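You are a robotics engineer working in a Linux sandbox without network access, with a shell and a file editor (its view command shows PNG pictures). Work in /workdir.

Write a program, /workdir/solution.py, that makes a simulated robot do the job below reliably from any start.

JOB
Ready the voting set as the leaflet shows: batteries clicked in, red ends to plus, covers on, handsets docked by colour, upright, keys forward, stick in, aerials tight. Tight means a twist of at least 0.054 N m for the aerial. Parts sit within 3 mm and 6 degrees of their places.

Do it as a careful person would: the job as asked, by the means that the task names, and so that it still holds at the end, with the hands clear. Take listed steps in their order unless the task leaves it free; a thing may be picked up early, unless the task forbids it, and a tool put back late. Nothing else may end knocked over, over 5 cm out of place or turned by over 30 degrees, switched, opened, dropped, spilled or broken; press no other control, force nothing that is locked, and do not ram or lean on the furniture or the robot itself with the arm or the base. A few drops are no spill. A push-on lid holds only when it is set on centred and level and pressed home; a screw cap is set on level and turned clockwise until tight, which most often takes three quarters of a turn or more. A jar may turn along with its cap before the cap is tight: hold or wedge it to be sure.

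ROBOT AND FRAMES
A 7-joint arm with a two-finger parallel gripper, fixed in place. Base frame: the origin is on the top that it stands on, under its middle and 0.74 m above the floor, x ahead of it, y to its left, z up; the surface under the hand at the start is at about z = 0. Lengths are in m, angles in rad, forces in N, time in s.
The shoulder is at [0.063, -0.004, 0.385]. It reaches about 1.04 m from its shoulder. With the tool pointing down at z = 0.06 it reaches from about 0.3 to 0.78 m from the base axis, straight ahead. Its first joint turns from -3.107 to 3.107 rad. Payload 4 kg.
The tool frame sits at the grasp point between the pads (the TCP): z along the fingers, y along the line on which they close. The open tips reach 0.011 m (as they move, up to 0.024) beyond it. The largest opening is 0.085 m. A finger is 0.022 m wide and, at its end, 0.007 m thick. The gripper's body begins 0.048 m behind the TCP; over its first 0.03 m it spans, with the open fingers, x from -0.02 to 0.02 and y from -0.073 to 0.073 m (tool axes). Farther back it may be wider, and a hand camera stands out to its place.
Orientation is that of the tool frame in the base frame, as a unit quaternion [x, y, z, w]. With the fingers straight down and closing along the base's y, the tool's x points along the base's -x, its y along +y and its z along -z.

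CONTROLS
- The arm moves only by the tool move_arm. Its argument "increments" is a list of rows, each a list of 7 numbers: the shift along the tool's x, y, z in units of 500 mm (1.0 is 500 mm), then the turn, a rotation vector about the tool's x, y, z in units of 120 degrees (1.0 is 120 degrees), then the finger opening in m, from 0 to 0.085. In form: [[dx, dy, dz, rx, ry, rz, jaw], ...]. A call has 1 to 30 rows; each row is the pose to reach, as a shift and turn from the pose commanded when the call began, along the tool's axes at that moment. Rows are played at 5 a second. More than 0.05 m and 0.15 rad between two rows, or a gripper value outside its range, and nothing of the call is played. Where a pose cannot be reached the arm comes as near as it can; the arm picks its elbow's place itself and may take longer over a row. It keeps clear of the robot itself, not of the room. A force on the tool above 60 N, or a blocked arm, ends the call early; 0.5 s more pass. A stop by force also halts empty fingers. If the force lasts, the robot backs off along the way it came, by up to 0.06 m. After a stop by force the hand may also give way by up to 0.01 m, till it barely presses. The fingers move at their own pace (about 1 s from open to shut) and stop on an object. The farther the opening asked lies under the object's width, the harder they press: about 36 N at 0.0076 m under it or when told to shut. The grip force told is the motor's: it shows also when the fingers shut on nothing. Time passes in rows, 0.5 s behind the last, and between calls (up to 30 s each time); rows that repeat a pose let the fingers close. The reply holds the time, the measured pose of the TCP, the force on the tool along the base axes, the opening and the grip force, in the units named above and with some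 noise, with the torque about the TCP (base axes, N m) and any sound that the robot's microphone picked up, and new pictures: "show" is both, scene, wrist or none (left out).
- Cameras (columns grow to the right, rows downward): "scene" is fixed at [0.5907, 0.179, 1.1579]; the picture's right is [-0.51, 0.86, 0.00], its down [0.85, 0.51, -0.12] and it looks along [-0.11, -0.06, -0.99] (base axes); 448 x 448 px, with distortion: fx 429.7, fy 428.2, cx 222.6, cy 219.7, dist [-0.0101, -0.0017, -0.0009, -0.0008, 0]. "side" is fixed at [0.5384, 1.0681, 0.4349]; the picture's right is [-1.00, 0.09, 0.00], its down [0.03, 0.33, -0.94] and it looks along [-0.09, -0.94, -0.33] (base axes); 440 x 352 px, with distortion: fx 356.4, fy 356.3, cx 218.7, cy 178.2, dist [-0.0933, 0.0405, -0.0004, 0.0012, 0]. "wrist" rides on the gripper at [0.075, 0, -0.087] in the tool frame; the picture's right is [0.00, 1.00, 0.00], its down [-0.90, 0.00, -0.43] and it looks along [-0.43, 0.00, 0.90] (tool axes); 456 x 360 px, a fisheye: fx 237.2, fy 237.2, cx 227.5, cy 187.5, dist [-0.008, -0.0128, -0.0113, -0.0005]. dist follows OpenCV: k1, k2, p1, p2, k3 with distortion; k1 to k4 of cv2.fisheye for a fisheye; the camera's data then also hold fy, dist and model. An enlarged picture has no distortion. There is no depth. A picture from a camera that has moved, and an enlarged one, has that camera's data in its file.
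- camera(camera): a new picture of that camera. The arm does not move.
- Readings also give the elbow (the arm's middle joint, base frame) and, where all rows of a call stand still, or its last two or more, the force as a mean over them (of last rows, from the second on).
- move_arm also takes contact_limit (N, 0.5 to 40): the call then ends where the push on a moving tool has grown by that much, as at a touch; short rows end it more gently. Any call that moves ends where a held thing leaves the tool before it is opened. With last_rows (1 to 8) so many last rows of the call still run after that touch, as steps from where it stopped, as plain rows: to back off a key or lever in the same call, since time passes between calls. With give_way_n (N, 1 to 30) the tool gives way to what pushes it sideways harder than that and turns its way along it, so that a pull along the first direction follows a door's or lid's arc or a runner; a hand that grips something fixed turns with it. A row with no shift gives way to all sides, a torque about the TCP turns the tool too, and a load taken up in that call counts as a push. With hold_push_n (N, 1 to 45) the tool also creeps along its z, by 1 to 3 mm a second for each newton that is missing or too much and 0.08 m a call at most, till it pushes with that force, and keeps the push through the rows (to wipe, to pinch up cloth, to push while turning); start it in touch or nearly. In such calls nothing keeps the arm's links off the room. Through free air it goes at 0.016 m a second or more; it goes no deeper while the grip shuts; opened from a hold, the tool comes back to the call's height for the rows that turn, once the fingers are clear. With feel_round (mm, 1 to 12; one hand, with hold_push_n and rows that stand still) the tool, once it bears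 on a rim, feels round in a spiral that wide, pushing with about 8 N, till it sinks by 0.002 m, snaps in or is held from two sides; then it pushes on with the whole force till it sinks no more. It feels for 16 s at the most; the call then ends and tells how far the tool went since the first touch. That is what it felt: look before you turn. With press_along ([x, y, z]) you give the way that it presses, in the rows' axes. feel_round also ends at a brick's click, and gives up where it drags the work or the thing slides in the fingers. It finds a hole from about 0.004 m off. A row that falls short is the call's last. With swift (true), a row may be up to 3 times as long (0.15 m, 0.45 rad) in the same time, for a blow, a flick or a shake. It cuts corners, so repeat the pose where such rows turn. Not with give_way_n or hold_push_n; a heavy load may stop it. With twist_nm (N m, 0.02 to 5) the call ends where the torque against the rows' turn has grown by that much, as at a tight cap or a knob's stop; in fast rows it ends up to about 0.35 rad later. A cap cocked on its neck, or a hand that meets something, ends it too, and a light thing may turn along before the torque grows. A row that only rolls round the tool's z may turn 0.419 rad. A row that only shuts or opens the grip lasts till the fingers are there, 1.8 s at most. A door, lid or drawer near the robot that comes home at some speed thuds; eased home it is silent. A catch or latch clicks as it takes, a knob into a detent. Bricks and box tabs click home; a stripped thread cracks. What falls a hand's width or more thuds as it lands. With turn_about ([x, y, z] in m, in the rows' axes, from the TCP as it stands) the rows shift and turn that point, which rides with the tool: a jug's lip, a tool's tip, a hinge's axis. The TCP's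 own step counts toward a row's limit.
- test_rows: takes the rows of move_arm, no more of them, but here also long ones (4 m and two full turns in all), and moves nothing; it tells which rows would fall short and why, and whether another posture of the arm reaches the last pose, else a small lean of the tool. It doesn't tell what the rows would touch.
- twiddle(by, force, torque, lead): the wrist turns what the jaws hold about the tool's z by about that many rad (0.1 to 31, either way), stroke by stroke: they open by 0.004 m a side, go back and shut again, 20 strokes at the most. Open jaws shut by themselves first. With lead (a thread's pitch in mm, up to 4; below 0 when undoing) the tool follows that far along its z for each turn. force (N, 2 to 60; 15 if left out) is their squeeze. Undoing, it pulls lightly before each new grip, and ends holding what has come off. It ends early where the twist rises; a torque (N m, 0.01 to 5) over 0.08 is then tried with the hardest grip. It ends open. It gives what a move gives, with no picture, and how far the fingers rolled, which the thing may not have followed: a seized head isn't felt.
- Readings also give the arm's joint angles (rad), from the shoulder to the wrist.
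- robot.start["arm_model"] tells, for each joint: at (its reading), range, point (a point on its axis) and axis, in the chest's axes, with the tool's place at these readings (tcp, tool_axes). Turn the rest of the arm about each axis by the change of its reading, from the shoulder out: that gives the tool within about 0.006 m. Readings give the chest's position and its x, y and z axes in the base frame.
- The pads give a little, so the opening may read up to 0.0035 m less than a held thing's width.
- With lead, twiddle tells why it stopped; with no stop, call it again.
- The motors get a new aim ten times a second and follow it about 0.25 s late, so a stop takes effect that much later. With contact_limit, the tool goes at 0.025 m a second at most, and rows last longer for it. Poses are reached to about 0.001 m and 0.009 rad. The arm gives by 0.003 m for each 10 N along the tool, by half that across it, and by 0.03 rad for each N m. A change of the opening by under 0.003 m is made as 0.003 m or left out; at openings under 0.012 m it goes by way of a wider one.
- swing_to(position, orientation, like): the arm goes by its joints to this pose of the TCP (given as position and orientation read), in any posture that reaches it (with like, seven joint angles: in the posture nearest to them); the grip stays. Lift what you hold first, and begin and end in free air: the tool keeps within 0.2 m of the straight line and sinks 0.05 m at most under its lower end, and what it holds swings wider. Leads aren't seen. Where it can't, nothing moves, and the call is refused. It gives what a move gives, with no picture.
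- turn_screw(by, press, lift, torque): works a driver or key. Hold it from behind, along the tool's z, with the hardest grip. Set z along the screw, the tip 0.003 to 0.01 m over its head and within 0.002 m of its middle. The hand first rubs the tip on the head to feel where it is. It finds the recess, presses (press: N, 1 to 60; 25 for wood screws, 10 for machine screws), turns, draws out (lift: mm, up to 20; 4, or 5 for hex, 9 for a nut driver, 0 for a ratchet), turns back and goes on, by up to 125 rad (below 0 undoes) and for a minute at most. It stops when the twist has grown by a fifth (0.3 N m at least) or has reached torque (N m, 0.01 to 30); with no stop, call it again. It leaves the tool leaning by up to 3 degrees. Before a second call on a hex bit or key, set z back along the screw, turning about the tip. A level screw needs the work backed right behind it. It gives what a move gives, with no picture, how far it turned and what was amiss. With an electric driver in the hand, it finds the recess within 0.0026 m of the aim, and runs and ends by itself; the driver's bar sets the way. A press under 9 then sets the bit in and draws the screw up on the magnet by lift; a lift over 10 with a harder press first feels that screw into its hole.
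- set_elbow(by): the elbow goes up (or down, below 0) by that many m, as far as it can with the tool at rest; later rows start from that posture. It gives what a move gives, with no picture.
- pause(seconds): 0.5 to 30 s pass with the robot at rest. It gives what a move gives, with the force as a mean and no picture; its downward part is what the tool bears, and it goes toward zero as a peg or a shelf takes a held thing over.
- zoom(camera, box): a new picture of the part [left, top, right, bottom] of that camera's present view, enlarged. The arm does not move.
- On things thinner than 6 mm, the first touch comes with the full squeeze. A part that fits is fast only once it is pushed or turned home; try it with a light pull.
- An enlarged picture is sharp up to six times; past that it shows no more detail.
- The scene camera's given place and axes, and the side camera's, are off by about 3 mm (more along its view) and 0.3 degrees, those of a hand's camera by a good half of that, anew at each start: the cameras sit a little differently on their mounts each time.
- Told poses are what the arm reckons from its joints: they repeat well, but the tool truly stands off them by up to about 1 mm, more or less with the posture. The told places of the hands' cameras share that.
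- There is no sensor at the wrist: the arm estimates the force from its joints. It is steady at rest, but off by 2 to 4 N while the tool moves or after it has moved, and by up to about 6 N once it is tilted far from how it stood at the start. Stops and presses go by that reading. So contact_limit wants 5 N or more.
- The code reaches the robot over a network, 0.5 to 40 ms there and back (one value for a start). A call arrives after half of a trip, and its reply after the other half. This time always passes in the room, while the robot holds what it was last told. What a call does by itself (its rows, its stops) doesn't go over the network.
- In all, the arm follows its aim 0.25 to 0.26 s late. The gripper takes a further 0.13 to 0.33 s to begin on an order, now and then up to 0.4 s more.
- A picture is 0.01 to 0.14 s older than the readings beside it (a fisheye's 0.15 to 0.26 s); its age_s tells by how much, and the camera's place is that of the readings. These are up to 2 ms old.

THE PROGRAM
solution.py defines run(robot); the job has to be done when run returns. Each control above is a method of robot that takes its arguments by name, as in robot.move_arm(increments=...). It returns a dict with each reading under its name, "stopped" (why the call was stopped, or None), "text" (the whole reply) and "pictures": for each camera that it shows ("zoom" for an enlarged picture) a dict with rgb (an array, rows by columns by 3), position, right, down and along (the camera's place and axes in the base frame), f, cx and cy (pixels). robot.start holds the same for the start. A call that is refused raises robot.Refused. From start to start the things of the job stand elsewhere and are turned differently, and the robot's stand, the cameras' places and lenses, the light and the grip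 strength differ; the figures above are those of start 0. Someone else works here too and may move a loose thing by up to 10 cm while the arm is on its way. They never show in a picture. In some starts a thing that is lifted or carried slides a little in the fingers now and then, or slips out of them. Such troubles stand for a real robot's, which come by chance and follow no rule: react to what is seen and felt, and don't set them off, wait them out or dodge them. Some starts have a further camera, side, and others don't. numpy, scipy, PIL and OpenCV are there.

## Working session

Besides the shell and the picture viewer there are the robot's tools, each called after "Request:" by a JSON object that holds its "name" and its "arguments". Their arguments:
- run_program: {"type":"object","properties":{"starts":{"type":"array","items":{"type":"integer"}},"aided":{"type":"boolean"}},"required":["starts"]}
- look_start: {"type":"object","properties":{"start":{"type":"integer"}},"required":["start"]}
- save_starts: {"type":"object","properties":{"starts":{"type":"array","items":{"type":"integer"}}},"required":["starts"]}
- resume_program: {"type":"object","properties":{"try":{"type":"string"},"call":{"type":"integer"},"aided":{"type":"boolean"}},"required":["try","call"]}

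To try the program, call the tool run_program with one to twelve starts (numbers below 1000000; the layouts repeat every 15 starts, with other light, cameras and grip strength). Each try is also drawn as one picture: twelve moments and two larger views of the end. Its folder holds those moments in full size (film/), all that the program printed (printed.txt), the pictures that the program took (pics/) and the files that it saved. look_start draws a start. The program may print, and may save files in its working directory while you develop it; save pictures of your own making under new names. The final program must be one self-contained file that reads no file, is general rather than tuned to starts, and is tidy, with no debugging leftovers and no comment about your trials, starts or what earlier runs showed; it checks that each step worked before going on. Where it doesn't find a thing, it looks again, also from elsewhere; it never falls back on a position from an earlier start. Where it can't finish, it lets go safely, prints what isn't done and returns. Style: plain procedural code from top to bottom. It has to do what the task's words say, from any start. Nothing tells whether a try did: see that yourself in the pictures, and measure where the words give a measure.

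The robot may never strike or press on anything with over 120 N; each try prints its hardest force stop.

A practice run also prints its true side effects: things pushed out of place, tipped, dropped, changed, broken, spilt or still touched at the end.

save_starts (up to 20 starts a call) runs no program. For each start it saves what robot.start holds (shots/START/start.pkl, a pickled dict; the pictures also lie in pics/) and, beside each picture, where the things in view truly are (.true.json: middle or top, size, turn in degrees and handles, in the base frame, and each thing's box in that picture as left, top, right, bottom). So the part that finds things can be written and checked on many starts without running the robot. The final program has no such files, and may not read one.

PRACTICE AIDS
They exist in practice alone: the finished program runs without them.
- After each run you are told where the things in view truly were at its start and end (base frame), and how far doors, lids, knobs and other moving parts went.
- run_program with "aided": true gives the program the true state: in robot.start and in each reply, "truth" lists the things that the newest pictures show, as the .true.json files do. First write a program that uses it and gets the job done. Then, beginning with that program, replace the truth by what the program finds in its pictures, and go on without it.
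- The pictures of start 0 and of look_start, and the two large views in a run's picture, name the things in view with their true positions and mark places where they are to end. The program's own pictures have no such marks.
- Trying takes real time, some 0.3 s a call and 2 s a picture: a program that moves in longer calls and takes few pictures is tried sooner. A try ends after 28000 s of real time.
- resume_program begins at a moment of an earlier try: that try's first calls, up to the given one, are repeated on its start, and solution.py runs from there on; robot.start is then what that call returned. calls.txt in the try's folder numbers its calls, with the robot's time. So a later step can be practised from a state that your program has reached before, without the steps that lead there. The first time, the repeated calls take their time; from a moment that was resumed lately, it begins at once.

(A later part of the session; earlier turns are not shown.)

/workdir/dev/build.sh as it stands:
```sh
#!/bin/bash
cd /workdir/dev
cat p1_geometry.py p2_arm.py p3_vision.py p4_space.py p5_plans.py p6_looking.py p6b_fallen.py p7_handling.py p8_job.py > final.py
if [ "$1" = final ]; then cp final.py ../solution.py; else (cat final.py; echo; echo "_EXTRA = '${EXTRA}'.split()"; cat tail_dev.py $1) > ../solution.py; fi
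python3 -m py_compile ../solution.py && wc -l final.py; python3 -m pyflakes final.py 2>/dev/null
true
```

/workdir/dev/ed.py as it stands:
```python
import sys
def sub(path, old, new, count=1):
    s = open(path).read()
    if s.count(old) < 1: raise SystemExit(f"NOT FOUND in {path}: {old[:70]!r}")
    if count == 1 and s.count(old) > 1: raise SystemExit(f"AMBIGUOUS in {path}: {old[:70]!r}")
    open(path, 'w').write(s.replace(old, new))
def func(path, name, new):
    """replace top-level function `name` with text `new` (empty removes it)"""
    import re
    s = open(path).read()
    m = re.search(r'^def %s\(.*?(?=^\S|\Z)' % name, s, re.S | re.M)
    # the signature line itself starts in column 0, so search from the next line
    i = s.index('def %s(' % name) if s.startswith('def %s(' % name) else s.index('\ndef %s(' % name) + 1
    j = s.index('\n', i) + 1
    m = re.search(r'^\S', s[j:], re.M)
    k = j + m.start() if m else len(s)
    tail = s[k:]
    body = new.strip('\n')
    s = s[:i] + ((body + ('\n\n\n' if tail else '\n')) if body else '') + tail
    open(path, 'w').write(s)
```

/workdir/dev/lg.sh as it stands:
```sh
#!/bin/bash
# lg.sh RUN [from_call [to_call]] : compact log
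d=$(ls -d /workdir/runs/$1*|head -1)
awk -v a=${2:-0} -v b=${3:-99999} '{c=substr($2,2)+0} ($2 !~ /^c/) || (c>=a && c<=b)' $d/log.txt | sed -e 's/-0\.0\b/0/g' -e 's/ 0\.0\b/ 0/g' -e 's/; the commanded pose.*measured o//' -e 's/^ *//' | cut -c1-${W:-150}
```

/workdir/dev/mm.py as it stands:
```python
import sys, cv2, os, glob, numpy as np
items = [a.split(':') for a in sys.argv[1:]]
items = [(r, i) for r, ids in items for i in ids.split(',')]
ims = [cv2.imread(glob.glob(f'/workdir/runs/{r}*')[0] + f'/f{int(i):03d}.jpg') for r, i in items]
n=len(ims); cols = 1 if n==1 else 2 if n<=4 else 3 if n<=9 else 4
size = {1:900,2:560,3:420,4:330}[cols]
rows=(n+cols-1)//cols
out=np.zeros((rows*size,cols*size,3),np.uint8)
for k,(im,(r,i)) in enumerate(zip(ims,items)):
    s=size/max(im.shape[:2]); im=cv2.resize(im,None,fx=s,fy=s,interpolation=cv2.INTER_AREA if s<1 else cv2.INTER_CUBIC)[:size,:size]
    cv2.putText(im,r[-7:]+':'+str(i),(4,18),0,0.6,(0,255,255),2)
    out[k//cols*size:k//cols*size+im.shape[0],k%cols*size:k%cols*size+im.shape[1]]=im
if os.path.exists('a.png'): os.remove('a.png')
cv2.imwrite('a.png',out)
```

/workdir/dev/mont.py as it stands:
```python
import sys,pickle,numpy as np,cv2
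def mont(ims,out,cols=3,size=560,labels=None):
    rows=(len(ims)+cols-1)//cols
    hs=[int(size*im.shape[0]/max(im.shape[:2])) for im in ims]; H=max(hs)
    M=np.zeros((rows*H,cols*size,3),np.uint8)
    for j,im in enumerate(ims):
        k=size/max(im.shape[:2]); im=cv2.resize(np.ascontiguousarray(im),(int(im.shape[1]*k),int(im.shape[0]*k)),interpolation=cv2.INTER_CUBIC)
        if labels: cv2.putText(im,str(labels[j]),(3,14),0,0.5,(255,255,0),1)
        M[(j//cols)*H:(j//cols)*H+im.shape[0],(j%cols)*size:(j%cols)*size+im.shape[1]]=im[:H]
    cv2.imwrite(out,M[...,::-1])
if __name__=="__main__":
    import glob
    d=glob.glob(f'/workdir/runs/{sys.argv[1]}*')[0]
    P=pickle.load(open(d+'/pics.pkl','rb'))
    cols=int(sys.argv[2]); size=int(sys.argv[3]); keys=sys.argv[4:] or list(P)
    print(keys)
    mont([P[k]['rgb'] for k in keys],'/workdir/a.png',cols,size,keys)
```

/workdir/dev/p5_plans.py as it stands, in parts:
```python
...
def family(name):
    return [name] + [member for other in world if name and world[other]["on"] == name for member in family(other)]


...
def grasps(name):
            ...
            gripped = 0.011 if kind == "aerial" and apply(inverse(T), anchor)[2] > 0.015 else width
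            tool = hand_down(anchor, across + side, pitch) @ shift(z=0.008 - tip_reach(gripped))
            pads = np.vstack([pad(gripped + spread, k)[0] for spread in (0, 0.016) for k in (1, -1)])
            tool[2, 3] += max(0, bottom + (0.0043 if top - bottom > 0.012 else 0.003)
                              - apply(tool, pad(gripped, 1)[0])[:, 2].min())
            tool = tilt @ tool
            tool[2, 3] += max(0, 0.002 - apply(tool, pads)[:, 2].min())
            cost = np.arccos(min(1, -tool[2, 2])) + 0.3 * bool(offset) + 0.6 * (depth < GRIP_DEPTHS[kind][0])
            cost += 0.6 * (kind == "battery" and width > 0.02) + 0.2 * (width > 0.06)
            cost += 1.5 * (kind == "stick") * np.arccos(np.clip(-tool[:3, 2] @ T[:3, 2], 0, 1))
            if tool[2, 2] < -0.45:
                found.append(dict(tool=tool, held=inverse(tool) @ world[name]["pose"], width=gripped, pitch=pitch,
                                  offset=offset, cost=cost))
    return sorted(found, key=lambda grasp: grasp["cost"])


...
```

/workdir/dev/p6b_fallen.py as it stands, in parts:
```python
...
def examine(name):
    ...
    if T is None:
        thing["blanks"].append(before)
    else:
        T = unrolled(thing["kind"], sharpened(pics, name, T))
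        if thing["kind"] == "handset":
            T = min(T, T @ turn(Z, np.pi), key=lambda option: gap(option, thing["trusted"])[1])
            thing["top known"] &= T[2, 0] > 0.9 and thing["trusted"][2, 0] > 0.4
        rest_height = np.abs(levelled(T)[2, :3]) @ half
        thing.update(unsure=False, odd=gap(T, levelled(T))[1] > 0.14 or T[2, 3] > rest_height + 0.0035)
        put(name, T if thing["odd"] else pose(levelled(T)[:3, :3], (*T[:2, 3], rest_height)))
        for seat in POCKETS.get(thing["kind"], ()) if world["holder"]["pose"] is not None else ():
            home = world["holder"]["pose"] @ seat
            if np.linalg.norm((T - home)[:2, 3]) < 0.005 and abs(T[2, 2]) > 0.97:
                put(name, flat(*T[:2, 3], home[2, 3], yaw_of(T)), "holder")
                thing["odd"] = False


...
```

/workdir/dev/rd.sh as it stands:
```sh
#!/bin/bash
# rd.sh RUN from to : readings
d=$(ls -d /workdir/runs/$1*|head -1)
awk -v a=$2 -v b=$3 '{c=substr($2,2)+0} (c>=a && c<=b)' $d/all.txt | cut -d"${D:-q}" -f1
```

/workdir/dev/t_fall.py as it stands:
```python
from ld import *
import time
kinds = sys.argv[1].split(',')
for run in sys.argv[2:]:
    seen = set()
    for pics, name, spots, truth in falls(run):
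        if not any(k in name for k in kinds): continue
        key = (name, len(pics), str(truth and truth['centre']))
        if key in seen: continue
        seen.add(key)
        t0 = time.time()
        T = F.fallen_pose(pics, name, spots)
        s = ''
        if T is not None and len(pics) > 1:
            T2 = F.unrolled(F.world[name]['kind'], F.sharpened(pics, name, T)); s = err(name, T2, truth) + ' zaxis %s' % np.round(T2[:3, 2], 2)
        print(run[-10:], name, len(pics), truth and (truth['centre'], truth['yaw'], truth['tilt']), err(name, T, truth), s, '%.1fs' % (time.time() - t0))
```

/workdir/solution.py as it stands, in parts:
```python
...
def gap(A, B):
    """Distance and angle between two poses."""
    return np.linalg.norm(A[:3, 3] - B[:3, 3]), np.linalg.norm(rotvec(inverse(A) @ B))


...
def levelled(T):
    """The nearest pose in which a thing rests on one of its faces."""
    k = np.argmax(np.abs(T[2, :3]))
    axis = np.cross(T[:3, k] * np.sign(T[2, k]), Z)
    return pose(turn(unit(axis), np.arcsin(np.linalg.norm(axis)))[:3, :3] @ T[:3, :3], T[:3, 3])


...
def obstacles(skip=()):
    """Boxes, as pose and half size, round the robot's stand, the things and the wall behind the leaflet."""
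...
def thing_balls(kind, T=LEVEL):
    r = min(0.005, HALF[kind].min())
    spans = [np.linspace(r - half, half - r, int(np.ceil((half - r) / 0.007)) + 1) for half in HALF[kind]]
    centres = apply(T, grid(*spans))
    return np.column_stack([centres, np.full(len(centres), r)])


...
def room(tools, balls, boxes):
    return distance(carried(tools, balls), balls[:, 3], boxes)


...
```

Request:
{"name": "resume_program", "arguments": {"try": "044_start57", "call": 1095, "aided": true}}

```text
start 57: the program ran to its end; ended at 2268 s after 521 calls; force stops 0; side effects: none; picture: runs/045_start57/film.png
truly, at the start (base frame, m): voting dock middle [0.443, -0.006, 0.027], turned -135.0 degrees; blue voting handset middle [0.349, 0.077, 0.012], turned -138.0 degrees; green voting handset middle [0.195, 0.046, 0.012], turned -147.0 degrees; orange voting handset middle [0.399, 0.28, 0.012], turned -165.0 degrees; battery middle [0.667, 0.077, 0.007], turned -30.0 degrees; battery middle [0.582, 0.458, 0.007], turned 46.0 degrees; blue battery cover middle [0.777, 0.407, 0.006], turned -102.0 degrees; battery middle [0.836, 0.181, 0.007], turned 166.0 degrees; battery middle [0.609, 0.241, 0.007], turned 46.0 degrees; green battery cover middle [0.607, 0.153, 0.006], turned -110.0 degrees; battery middle [0.478, 0.2, 0.007], turned 0.0 degrees; battery middle [0.42, 0.156, 0.007], turned 16.0 degrees; orange battery cover middle [0.715, 0.189, 0.006], turned -111.0 degrees; aerial middle [0.324, -0.181, 0.05], turned -152.0 degrees; aerial middle [0.235, -0.228, 0.05], turned -152.0 degrees; receiver stick middle [0.28, -0.204, 0.035], turned -152.0 degrees
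truly, at the end (base frame, m): voting dock middle [0.442, -0.006, 0.027], turned -135.0 degrees; blue voting handset middle [0.488, 0.061, 0.083], turned -47.0 degrees; green voting handset middle [0.432, 0.005, 0.083], turned -45.0 degrees; orange voting handset middle [0.374, -0.052, 0.083], turned -45.0 degrees; battery middle [0.482, 0.055, 0.086], turned 45.0 degrees; battery middle [0.438, 0.011, 0.086], turned 40.0 degrees; blue battery cover middle [0.493, 0.057, 0.086], turned 43.0 degrees; battery middle [0.495, 0.067, 0.086], turned 45.0 degrees; battery middle [0.425, -0.001, 0.086], turned 43.0 degrees; green battery cover middle [0.436, 0.001, 0.086], turned -120.0 degrees; battery middle [0.381, -0.046, 0.086], turned -134.0 degrees; battery middle [0.368, -0.058, 0.086], turned 44.0 degrees; orange battery cover middle [0.379, -0.056, 0.086], turned -59.0 degrees; aerial middle [0.389, -0.118, 0.091], turned -132.0 degrees; aerial middle [0.555, 0.047, 0.091], turned -134.0 degrees; receiver stick middle [0.442, -0.062, 0.058], turned 45.0 degrees
the stick: the stick did not come to rest as planned
the stick: the stick does not show clearly
the stick: the stick was not between the fingers
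the stick: the stick does not show clearly
the stick: there is no clear way for the arm
Not done: []
```

```bash
cd /workdir/dev; ./lg.sh 045_start57 0 1480 | grep -v "low way\|followed\|take .* fn\|line_up\|press \|let_go\|  -> [0-9s]" | cut -c1-170 | head -90
```

```text
1345.8 c1095  RESUMED /workdir/runs/044_start57/all.txt c1095
1345.8 c1095  survey
1356.1 c1102   fallen f001 stick [330.4 -322.3 23.1 0.2 2.6 -121.1] yaw -121 tilt 2 truth None 0.6s
1356.1 c1102   overview f002
1356.1 c1102   examine stick
1372.5 c1109    fallen f003 stick [329.3 -330.6 23.1 148.1 96.7 5.5] yaw 66 tilt 175 truth None 1.1s
1372.5 c1109  move_aside stick list
1372.5 c1109   move_aside stick list
1372.5 c1109    move_aside stick
1386.2 c1114      locate f004 stick d [0.4 -0.3 0 0 0 0.3] share 0.68 at [330.8 -329.8 23.0 -156.6 -88.7 0]
1397.2 c1123      -> {pitch=0.000 offset=0.000 width=0.009 opening=0.026 cost=2.357 total=2.763}
1397.2 c1123     set_down [390.0 -410.0 23.0 90.0 155.9 0]
1401.3 c1126       regard f005 stick d [-3.9 0.2 0.8 0.1 13.3 -0.2] share 0.68 at [392.8 -412.9 82.0 -84.0 -145.7 -9.4]
1401.3 c1127       -> [390.0 -410.0 23.0 90.0 155.9 0]
1413.9 c1138    move_aside stick list
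1420.2 c1145      locate f006 stick d [0.2 -1.7 -0.5 0 0 0.2] share 0.81 at [389.4 -410.9 23.5 -90.2 -155.7 0]
1430.2 c1153      -> {pitch=-0.785 offset=0.000 width=0.019 opening=0.035 cost=3.306 total=3.516}
1430.2 c1153     set_down [390.0 -410.0 4.8 -52.4 90.7 -90.7]
1442.6 c1158       regard f007 stick d [-0.2 0.6 0.3 -7.7 -0.1 -0.2] share 0.74 at [390.0 -409.9 64.9 -56.4 97.9 -85.6]
1442.6 c1159       -> [390.0 -410.0 4.8 -52.4 90.7 -90.7]
1446.5 c1161      !! stopped in row 11: the force on the tool changed by as much as was asked; the commanded pose now lies on the r [] z 24.7 F [3.7, 
1450.9 c1164      trouble the stick did not come to rest as planned
1450.9 c1164  survey
1459.1 c1168   REFUSED swing_to it found no way there; nothing moved
1464.4 c1175   fallen f008 stick [398.6 -414.0 4.7 48.4 -94.0 -92.5] yaw -124 tilt 90 truth ([0.391, -0.41, 0.005], 56.0, 90) 0.7s
1464.4 c1175   overview f009
1464.4 c1175   examine stick
1490.7 c1186    fallen f010 stick [399.6 -415.5 5.4 45.2 -91.9 -92.2] yaw -124 tilt 88 truth ([0.391, -0.41, 0.005], 56.0, 90) 1.0s
1490.7 c1186  move_aside stick list
1490.7 c1186   move_aside stick
1503.6 c1193     locate f011 stick d [0.4 1.3 -0.7 0 -0.1 0] share 0.82 at [390.0 -409.5 3.5 -49.7 93.5 -93.5]
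1514.0 c1201     -> {pitch=0.000 offset=0.000 width=0.019 opening=0.035 cost=2.357 total=2.974}
1514.0 c1201    set_down [330.0 -490.0 4.8 -52.4 -90.7 90.7]
1522.3 c1206      regard f012 stick d [0.4 -1.9 1.4 -2.2 0.1 0] share 0.88 at [329.0 -490.9 66.5 -53.4 -93.0 89.5]
1522.3 c1207      -> [330.0 -490.0 4.8 -52.4 -90.7 90.7]
1537.1 c1221   move_aside stick list
1542.6 c1227     locate f013 stick d [0.2 0.3 1.1 0 -0.1 0] share 0.78 at [329.7 -490.0 4.5 -52.3 -90.8 90.8]
1553.5 c1236     -> {pitch=-0.785 offset=0.000 width=0.019 opening=0.035 cost=2.121 total=2.326}
1553.5 c1236    set_down [330.0 -490.0 23.0 0 0 -150.0]
1565.2 c1242      regard f014 stick d [0.0 -1.0 -0.9 -0.5 0 -0.1] share 0.71 at [329.1 -489.3 81.7 -0.3 0.9 -150.4]
1565.2 c1243      -> [330.0 -490.0 23.0 0 0 -150.0]
1589.5 c1263   moved stick [-2.2 21.4 0 0 0 87.0]
1589.5 c1264   trouble the stick does not show clearly
1589.5 c1264   locate f015 stick d [6.3 -1.3 -0.1 0 0 14.5] share 0.14 at [342.5 -513.4 22.9 0 0 -48.5]
1591.4 c1265  survey
1595.2 c1271   fallen f016 stick [339.1 -495.0 22.5 12.7 28.3 -3.1] yaw 0 tilt 31 truth ([0.341, -0.513, 0.005], 30.0, 90) 0.6s
1595.2 c1271   overview f017
1595.2 c1271   examine stick
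1609.5 c1279    fallen f018 stick [346.4 -522.5 5.8 33.3 -112.8 -107.3] yaw -148 tilt 93 truth ([0.341, -0.513, 0.005], 30.0, 90) 1.0s
1609.5 c1279  move_aside stick
1624.5 c1289    trouble the stick was not between the fingers
1626.0 c1290  survey
1633.2 c1297   fallen f019 stick [337.6 -489.2 22.7 12.8 26.8 -6.2] yaw -3 tilt 30 truth ([0.34, -0.507, 0.005], 27.0, 90) 0.7s
1633.2 c1297   overview f020
1633.2 c1297   examine stick
1649.9 c1305    fallen f021 stick [339.0 -505.9 5.6 84.2 24.7 18.0] yaw 27 tilt 87 truth ([0.34, -0.507, 0.005], 27.0, 90) 1.0s
1649.9 c1305  move_aside stick list
1649.9 c1305   move_aside stick
1655.7 c1310     locate f022 stick d [-1.7 -2.5 1.4 0 0.2 0] share 0.81 at [338.6 -508.8 2.3 88.2 20.9 20.9]
1666.0 c1318     -> {pitch=0.000 offset=0.000 width=0.046 opening=0.062 cost=2.357 total=2.948}
1666.0 c1318    set_down [330.0 -490.0 4.8 80.9 -46.7 -46.7]
1671.7 c1322      regard f023 stick d [-0.6 0.4 -0.6 -0.1 0 0.5] share 0.87 at [330.6 -489.2 65.9 80.4 -47.0 -46.3]
1671.7 c1323      -> [330.0 -490.0 4.8 80.9 -46.7 -46.7]
1686.3 c1337   move_aside stick list
1694.9 c1344     locate f024 stick d [-0.3 -0.2 0 0 0 0] share 0.78 at [330.9 -491.9 4.5 81.0 -46.6 -46.6]
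1705.9 c1353     -> {pitch=-0.785 offset=0.000 width=0.019 opening=0.035 cost=2.123 total=2.328}
1705.9 c1353    set_down [330.0 -490.0 23.0 0 0 30.0]
1712.6 c1357      regard f025 stick d [0.0 1.7 -1.1 0.6 0.2 0] share 0.75 at [329.3 -488.4 82.0 0.6 0 30.2]
1712.6 c1358      -> [330.0 -490.0 23.0 0 0 30.0]
1734.3 c1375   moved stick [-0.5 -25.9 0 0 0 87.1]
1734.3 c1376   trouble the stick does not show clearly
1734.3 c1376   locate f026 stick d [0.2 -1.1 0.1 0 0 15.1] share 0.12 at [343.6 -512.5 23.1 0 0 132.2]
1736.0 c1377  survey
1739.9 c1383   fallen f027 stick [339.6 -493.5 22.6 13.3 27.7 2.2] yaw 6 tilt 31 truth ([0.342, -0.511, 0.005], 30.0, 90) 0.7s
1739.9 c1383   overview f028
1739.9 c1383   examine stick
1757.4 c1391    fallen f029 stick [341.2 -510.6 5.5 82.5 23.4 23.5] yaw 30 tilt 85 truth ([0.342, -0.511, 0.005], 30.0, 90) 1.0s
1757.4 c1391  move_aside stick list
1757.4 c1391   move_aside stick
1767.2 c1395     trouble there is no clear way for the arm
1767.2 c1395  survey
1772.7 c1401   overview f030
1772.7 c1401  move_aside stick list
1772.7 c1401   move_aside stick
1781.3 c1406     locate f031 stick d [-1.6 -2.3 1.2 0 0.1 0] share 0.81 at [340.6 -512.6 2.5 87.8 23.4 23.4]
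1793.1 c1415     -> {pitch=0.000 offset=0.000 width=0.046 opening=0.062 cost=2.357 total=2.952}
1793.1 c1415    set_down [330.0 -490.0 4.8 80.9 -46.7 -46.7]
1798.8 c1419      regard f032 stick d [-1.0 0.1 -0.3 0 0.1 0.5] share 0.86 at [329.7 -488.6 65.7 80.8 -47.1 -46.5]
1798.8 c1420      -> [330.0 -490.0 4.8 80.9 -46.7 -46.7]
1813.2 c1434   move_aside stick list
```

```bash
cd /workdir/dev; python3 t_fall.py stick 045_start57 | grep " stick 2" | cut -c1-200; ./rd.sh 045_start57 1243 1258 | cut -c1-125; echo; ./rd.sh 045_start57 1283 1289 | cut -c1-125;  ./lg.sh 045_start57 1434 1500 | grep -v "low way\|followed\|take .* fn\|line_up\|let_go" | cut -c1-170 | head -30; python3 mm.py 045_start57:13,14,15,18,22,25
```

```text
1566.2 c1244 [319.5 -472.3 94.4 129.1 -74.5 53.7] F [4.0, -0.8, -2.0] M [-0.14, 0.26, -0.4] w 0.0188 28.7 
1568.9 c1245 [320.0 -473.4 42.6 129.0 -74.5 53.7] F [4.4, -1.3, -1.2] M [-0.04, 0.37, -0.28] w 0.0188 28.5 
1569.8 c1246 [319.9 -473.4 40.1 129.1 -74.5 53.7] F [3.4, -0.7, -2.5] M [-0.15, 0.23, -0.2] w 0.0188 28.8 
1570.7 c1247 [319.5 -472.7 40.4 129.5 -74.6 53.1] F [4.2, 0.2, -2.3] M [-0.12, 0.4, -0.39] w 0.0188 29.0 
1571.6 c1248 [319.4 -472.6 40.2 129.1 -74.5 53.7] F [4.6, -1.0, -2.8] M [-0.14, 0.43, -0.45] w 0.0188 29.0 
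1572.4 c1249 [319.2 -472.8 38.9 129.1 -74.5 53.7] F [3.1, -1.9, -2.4] M [-0.03, 0.31, -0.15] w 0.0188 29.0 
1573.1 c1250 [319.4 -472.6 37.7 129.1 -74.5 53.7] F [3.5, -1.0, -1.5] M [-0.07, 0.31, -0.28] w 0.0188 29.5 
1573.8 c1251 [320.1 -473.5 36.7 129.1 -74.5 53.7] F [1.6, -0.9, -1.7] M [-0.09, 0.08, -0.1] w 0.0188 28.6 
1574.5 c1252 [319.5 -472.4 36.6 129.1 -74.5 53.7] F [1.8, -0.9, -1.5] M [-0.07, 0.1, -0.07] w 0.0188 29.2 
1575.2 c1253 [317.7 -472.5 35.0 129.1 -74.5 53.7] F [3.4, -0.9, -2.6] M [-0.08, 0.18, -0.21] w 0.0188 28.5 
1576.0 c1254 [317.9 -472.6 34.2 128.9 -74.5 53.8] F [4.2, -1.1, -1.2] M [0.02, 0.37, -0.34] w 0.0188 29.0 
1576.7 c1255 [318.0 -472.8 34.2 128.9 -74.5 53.8] F [4.0, -0.9, 0.0] M [-0.05, 0.31, -0.35] w 0.0188 28.7 
1577.4 c1256 [318.0 -472.7 34.2 129.0 -74.3 54.0] F [3.5, 0.0, 2.3] M [-0.08, 0.28, -0.34] w 0.0188 29.0 
1579.2 c1257 [317.8 -472.5 34.1 129.1 -74.5 53.7] F [3.7, -0.9, -2.6] M [-0.08, 0.25, -0.37] w 0.0347 0.0 
1580.7 c1258 [296.3 -435.8 75.2 129.0 -74.3 53.9] F [4.5, -3.4, -3.0] M [0.05, 0.32, -0.35] w 0.0347 0.0 

1617.5 c1284 [335.8 -525.9 82.4 -167.0 -38.6 -11.4] F [1.1, -0.6, -3.7] M [0.13, 0.17, 0.1] w 0.0619 0.1 
1620.4 c1285 [341.6 -515.1 28.5 -167.0 -38.8 -11.9] F [2.8, -0.9, -1.8] M [0.15, 0.43, 0.17] w 0.0619 0.0 
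1621.7 c1286 [341.6 -515.2 28.7 -167.0 -38.8 -11.9] F [2.5, -0.8, -0.8] M [0.08, 0.39, 0.13] w 0.0367 0.3 
1622.5 c1287 [341.6 -515.1 28.6 -167.0 -38.8 -11.9] F [2.3, -0.6, -0.9] M [0.08, 0.38, 0.12] w 0.0367 0.6 
1623.6 c1288 [341.6 -515.1 28.5 -167.0 -38.8 -11.9] F [2.3, -0.8, -1.5] M [0.11, 0.36, 0.14] w 0.0619 0.0 
1624.5 c1289 [335.3 -524.7 82.8 -167.0 -38.8 -11.9] F [2.1, 1.4, -3.2] M [-0.09, 0.32, -0.12] w 0.0619 0.1 
1813.2 c1434   move_aside stick list
1822.0 c1441     locate f033 stick d [-0.3 -0.2 -0.2 0 0.1 0] share 0.77 at [330.2 -490.5 4.5 81.0 -46.6 -46.6]
1833.4 c1450     -> {pitch=-0.785 offset=0.000 width=0.019 opening=0.035 cost=2.121 total=2.326}
1833.4 c1450    set_down [330.0 -490.0 23.0 0 0 30.0]
1840.3 c1454      regard f034 stick d [-0.1 -0.7 -0.1 -5.2 0.1 0] share 0.62 at [329.5 -490.9 83.5 -5.2 -1.3 29.9]
1840.3 c1455      -> [330.0 -490.0 23.0 0 0 30.0]
1845.8 c1459     press 0.0208 3
1851.6 c1467      -> 0.0334
1853.3 c1468      -> stick
1863.7 c1475   locate f035 stick d [0.1 0.5 0 0 0 -0.2] share 0.69 at [329.1 -486.8 23.0 0 0 29.7]
1874.3 c1483   -> {pitch=0.000 offset=0.000 width=0.019 opening=0.035 cost=0.001 total=0.073}
1881.5 c1487   regard f036 stick d [-0.2 -0.3 -0.5 -1.0 0 0] share 0.91 at [442.6 -62.7 124.1 -0.4 -0.6 44.8]
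1881.5 c1489   locate f037 dock d [1.3 -0.6 -0.2 0 0 0] share 0.93 at [442.7 -6.0 22.0 0 0 -135.4]
1881.5 c1489   -> [442.4 -62.6 63.5 0 0 44.6]
1889.3 c1497  locate f038 dock d [0.2 -0.2 -0.1 0 0 0] share 0.98 at [442.5 -6.0 21.9 0 0 -135.3]
1889.3 c1497  feel_in [442.1 -62.5 63.4 0 0 44.7] 0.0035 3 11Traceback (most recent call last):
  File "/workdir/dev/t_fall.py", line 16, in <module>
    print(run[-10:], name, len(pics), truth and (truth['centre'], truth['yaw'], truth['tilt']), err(name, T, truth), s, '%.1fs' % (time.time() - t0))
                                                                                                ~~~^^^^^^^^^^^^^^^^
  File "/workdir/dev/ld.py", line 55, in err
    dy = (F.yaw_of(T) / F.DEG - truth['yaw'] + 90) % 180 - 90
                                ~~~~~^^^^^^^
TypeError: 'NoneType' object is not subscriptable
```

View /workdir/dev/a.png

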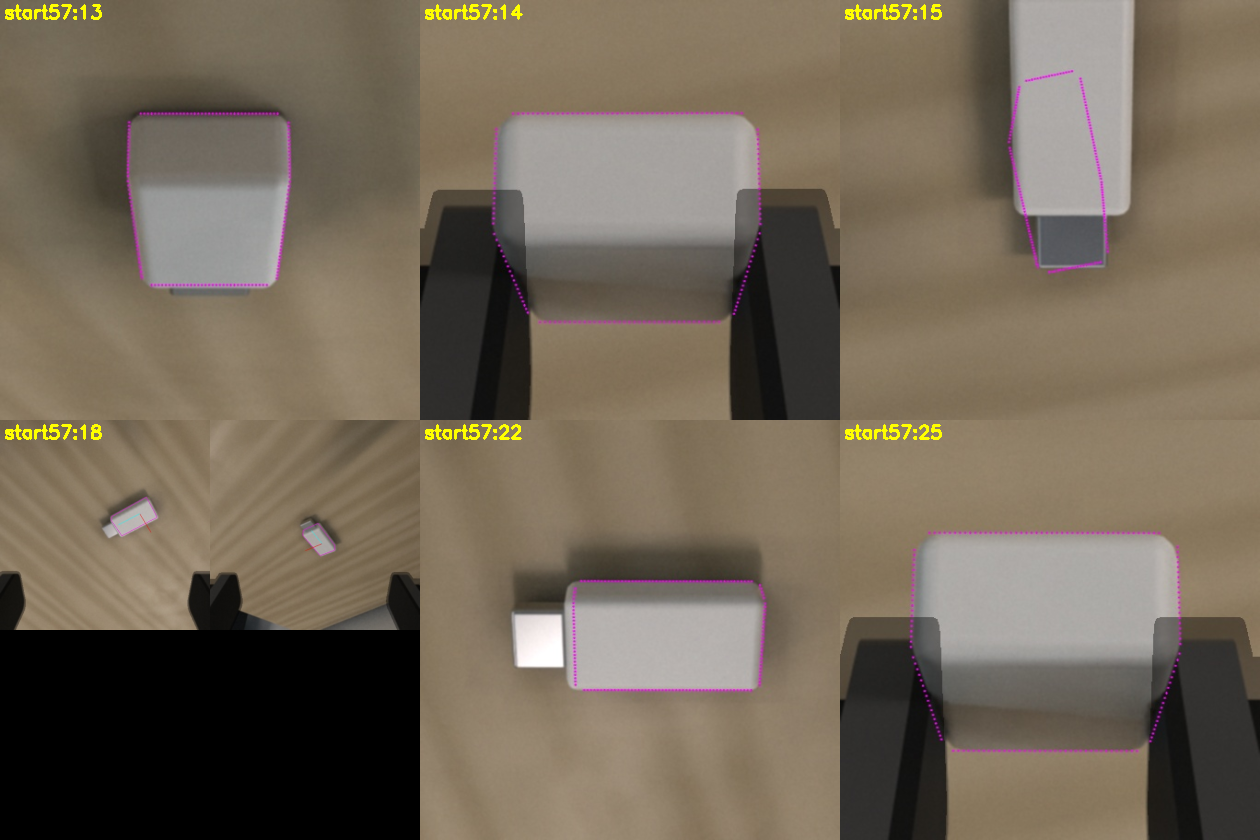

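```bash
cd /workdir/dev; for r in /workdir/runs/03[359]* /workdir/runs/04[12]*; do grep -q "TEST drop" $r/log.txt || echo $(basename $r) $(grep "trouble" $r/log.txt | grep slipped | awk '{print $5,$6}' | tr '\n' ','); done; sed -i 's/if T is None: return .None./if T is None or truth is None: return "None"/' ld.py; python3 t_fall.py stick 045_start57 | grep " stick 2" | cut -c1-200; cat mc.py | head -120
```

```text
033_start10 battery 2,green handset,green handset,
033_start4
033_start5
033_start7
035_start11
035_start12 battery 1,battery 3,battery 5,green handset,green handset,
035_start13 green handset,
035_start14
035_start4
041_start13 blue handset,aerial 1,
042_start32 battery 2,
042_start33 battery 1,aerial 2,
042_start36 battery 1,battery 4,battery 1,green handset,green handset,blue handset,blue handset,
042_start38
042_start39
042_start43 green handset,battery 4,green handset,blue handset,
45_start57 stick 2 None None None zaxis [ 0.    0.02 -1.  ] 1.3s
45_start57 stick 2 ([0.391, -0.41, 0.005], 56.0, 90) (  8.4  -5.4   0.5 y  -1 t  87) ( -0.3   0.3  -0.0 y  -0 t  89) zaxis [ 0.82 -0.56  0.02] 1.3s
45_start57 stick 2 ([0.341, -0.513, 0.005], 30.0, 90) (  5.5  -9.2   1.1 y   2 t  94) ( -0.0  -0.5  -0.1 y  -1 t  90) zaxis [ 0.49 -0.87  0.  ] 1.2s
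45_start57 stick 2 ([0.34, -0.507, 0.005], 27.0, 90) ( -1.0   0.7   0.6 y   0 t  89) ( -0.7  -0.2  -0.3 y  -0 t  89) zaxis [ 0.45 -0.89  0.02] 1.2s
45_start57 stick 2 ([0.342, -0.511, 0.005], 30.0, 90) ( -1.0   0.5   0.5 y   1 t  85) ( -0.6  -0.5   0.3 y  -0 t  89) zaxis [ 0.5  -0.87  0.02] 1.2s
from ld import *
import time, collections
S = pickle.load(open('stages.pkl', 'rb'))
class Done(Exception): pass
acts = []
def take(name, planner):
    plan = planner()
    if plan is None: return None
    F.bot.update({'holds': name, 'held': plan['held'], 'held width': plan['width'], 'joints': plan['q']})
    F.world[name].update(odd=False, home=False)
    return plan
def set_down(goal):
    name, F.bot['holds'] = F.bot['holds'], None
    acts.append(name.split()[-1][:4] if name.split()[0] in F.COLOURS else name[:4]); F.put(name, goal)
cur = {}
def nudge(v, **k):
    if abs(v[2]) < 1e-6:
        F.put(cur['name'], F.moved(F.world[cur['name']]['pose'], v)); acts.append('drag%.0f' % (np.linalg.norm(v) * 1000))
        if F.extent(cur['name'])[0] > 0.01 and F.under(F.relief([cur['name']]), F.apply(F.world[cur['name']]['pose'], F.thing_balls(F.world[cur['name']]['kind'])[:, :3])).max() < 0.005:
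            T = F.world[cur['name']]['pose']; F.put(cur['name'], F.moved(T, -F.extent(cur['name'])[0] * F.Z)); F.world[cur['name']]['odd'] = False
_drag = F.drag_out
def drag_out(name):
    cur['name'] = name; n = len(acts); _drag(name)
    if len(acts) == n: acts.append('nodrag')
F.take, F.set_down, F.nudge, F.drag_out = take, set_down, nudge, drag_out
F.travel = lambda *a: None; F.approach = lambda g: True; F.press = lambda *a: 0; F.set_jaw = lambda w: None; F.glide = lambda *a, **k: False
def done(*a, **k): raise Done
F.enter = done; F.line_up = done; F.regard = lambda: True; F.look_into = lambda h: F.world[h].update({'top known': True})
def sample(stage, lay, seed):
    b, w = pickle.loads(S['cover' if stage == 'handset' else stage, lay]); F.bot.clear(); F.bot.update(b); F.world.clear(); F.world.update(w)
    F.bot['holds'] = None; F.bot['misses'] = []
    for t in F.world.values(): t['drawn from'] = []
    if stage in ('battery', 'cover', 'handset'): return sample2(stage, lay, seed)
    d = np.random.default_rng(seed * 100 + lay); dock = F.world['dock']['pose']
    if stage == 'stick': name, b = 'stick', F.apply(dock, (0.04, 0.04, 0))
    else: name = ['aerial 1', 'aerial 2'][d.integers(2)]; b = F.apply(dock, F.STUDS[0])
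    if stage == 'aerial' and d.random() < 0.5:
        other = [n for n in F.names('aerial') if n != name][0]
        F.put(other, dock @ F.flat(*F.STUDS[0] + 0.047 * F.Z, 0), 'dock'); F.world[other]['home'] = True; b = F.apply(dock, F.STUDS[1])
    a = F.world[name]['pose'][:3, 3]; kind = F.world[name]['kind']
    F.forget(name); H = F.relief([name])
    for _ in range(1000):
        t = d.random(); p = (1 - t) * a + t * b + d.normal(0, 0.04, 3)
        how = F.FACES[2] if kind == 'stick' else F.FACES[4]
        T = F.resting(kind, how, p[0], p[1], 0, d.uniform(0, 2 * np.pi))
        balls = F.thing_balls(kind, T); z = F.under(H, balls[:, :3])
        if np.ptp(z) > 0.002 or z[0] > 0.05 or not F.open_ground(balls[:, :3]).all(): continue
        T[2, 3] += z[0]
        if F.room(T, F.thing_balls(kind), F.obstacles([name]))[0] < -0.001: continue
        F.put(name, T); F.world[name]['odd'] = z[0] > 0.005
        return name
def sample2(stage, lay, seed):
    d = np.random.default_rng(seed * 100 + lay); colour = F.COLOURS[d.integers(3)]; hs = colour + ' handset'
    if stage == 'battery':
        name = 'battery %d' % d.integers(1, 7); b = F.world[hs]['pose'][:3, 3]; hows = [F.LEVEL]
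        if d.random() < 0.3: name = hs; b = F.free_spots(hs)[0]; hows = F.FACES[:4]
    elif stage == 'cover':
        name = colour + ' cover'; b = F.world[hs]['pose'][:3, 3]; hows = F.FACES[:2] * 3 + F.FACES[2:]
    else:
        for c in F.COLOURS:
            F.put(c + ' cover', F.world[c + ' handset']['pose'] @ F.shift(0.003, 0, 0.0063), c + ' handset'); F.world[c + ' cover']['home'] = True
        for c in F.COLOURS[:F.COLOURS.index(colour)]:
            F.put(c + ' handset', F.slot(c), 'dock'); F.world[c + ' handset']['home'] = True
        name = hs; b = F.slot(colour)[:3, 3]; hows = F.FACES[:2] * 2 + F.FACES[2:]
    a = F.world[name]['pose'][:3, 3]; kind = F.world[name]['kind']; cur['colour'] = colour
    F.forget(name); H = F.relief(F.family(name))
    for _ in range(1000):
        t = d.random(); p = (1 - t) * a + t * b + d.normal(0, 0.05, 3)
        T = F.resting(kind, hows[d.integers(len(hows))], p[0], p[1], 0, d.uniform(0, 2 * np.pi))
        balls = F.thing_balls(kind, T); z = F.under(H, balls[:, :3])
        if np.ptp(z) > 0.002 or z[0] > 0.05 or not F.open_ground(balls[:, :3]).all(): continue
        T[2, 3] += z[0]
        if F.room(T, F.thing_balls(kind), F.obstacles(F.family(name)))[0] < -0.001: continue
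        F.put(name, T); F.world[name]['odd'] = z[0] > 0.005; F.world[name]['top known'] = False
        return name
def solve(stage, name):
    acts.clear()
    steps = [(F.dock_handset, c) for c in F.COLOURS] + [(F.plug_stick,)] + [(F.screw_aerial, s) for s in F.STUDS]
    if stage in ('battery', 'cover', 'handset'):
        steps = [(F.fit_battery, c + ' handset', n) for c in F.COLOURS for n in (1, 2)] + [(F.fit_cover, c) for c in F.COLOURS] + steps[:3]
    for k in range(12):
        try:
            F.put_right()
            for step, *a in steps:
                try: step(*a)
                except Done:
                    held, F.bot['holds'] = F.bot['holds'], None
                    if held == name: return True
                    if step is F.fit_battery:
                        F.put(held, F.cells(a[0])[0][0], a[0]); F.world[held]['home'] = True; continue
                    if step is F.fit_cover:
                        F.put(held, F.world[a[0] + ' handset']['pose'] @ F.shift(0.003, 0, 0.0063), a[0] + ' handset'); F.world[held]['home'] = True; continue
                    dock = F.world['dock']['pose']; kind = F.world[held]['kind']; acts.append('redo')
                    F.put(held, F.slot(a[0]) if kind == 'handset' else dock @ F.flat(*a[0] + 0.047 * F.Z, 0) if kind == 'aerial' else dock @ F.shift(0.04, 0.04, 0.036), 'dock')
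                    F.world[held]['home'] = True
        except RuntimeError as e:
            for t in F.world.values(): t['unsure'] = False
            acts.append('!')
    return False
if __name__ == '__main__':
    stage = sys.argv[1]; res = []
    cases = [tuple(map(int, a.split(':'))) for a in sys.argv[2:]] if ':' in sys.argv[2] else [(lay, seed) for seed in range(int(sys.argv[2]), int(sys.argv[3])) for lay in range(15)]
    for lay, seed in cases:
        if ('cover' if stage == 'handset' else stage, lay) not in S: continue
        name = sample(stage, lay, seed); T = F.world[name]['pose']; t0 = time.time()
        rel = np.round(F.apply(F.inverse(F.world['dock']['pose']), T[:3, 3]) * 1000); ly = F.apply(F.inverse(F.world['leaflet']['pose']), T[:3, 3])[1] * 1000
        ok = solve(stage, name); res.append(ok)
        if not ok or '!' in acts or ':' in sys.argv[2]: print(f'{lay}:{seed}', 'OK' if ok else 'FAIL', rel, 'ly %.0f' % ly, ' '.join(acts)[:110], '%.0fs' % (time.time() - t0), flush=True)
    print(stage, sum(res), 'of', len(res))
```

```bash
cd /workdir/dev; cat > e.py <<'EOF'
from ed import *
sub('p5_plans.py', '''cost += 0.6 * (kind == "battery" and width > 0.02) + 0.2 * (width > 0.06)''',
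 '''cost += 0.6 * (kind in ("battery", "stick") and width > 0.02) + 0.2 * (width > 0.06)''')
sub('p6b_fallen.py', '''        thing.update(unsure=False, odd=gap(T, levelled(T))[1] > 0.14 or T[2, 3] > rest_height + 0.0035)
''', '''        lean = 0.3 if room(T, thing_balls(thing["kind"]), obstacles(family(name)))[0] > 0.008 else 0.14
        thing.update(unsure=False, odd=gap(T, levelled(T))[1] > lean or T[2, 3] > rest_height + 0.0035)
''')
EOF
python3 e.py; ./build.sh; grep -c "TEST drop" ../solution.py; python3 mc.py stick 0 2 | tail -5
```

```text
2505 final.py
0
13:0 OK [154. -52. -18.] ly -241 ! drag50 ! stic stic 7s
14:0 OK [145.  53. -17.] ly -104 ! drag50 ! stic stic 6s
0:1 OK [42. 16. 27.] ly -156 ! drag90 ! 5s
13:1 OK [29.  6. 27.] ly -143 ! drag25 ! stic stic 4s
stick 28 of 28
```

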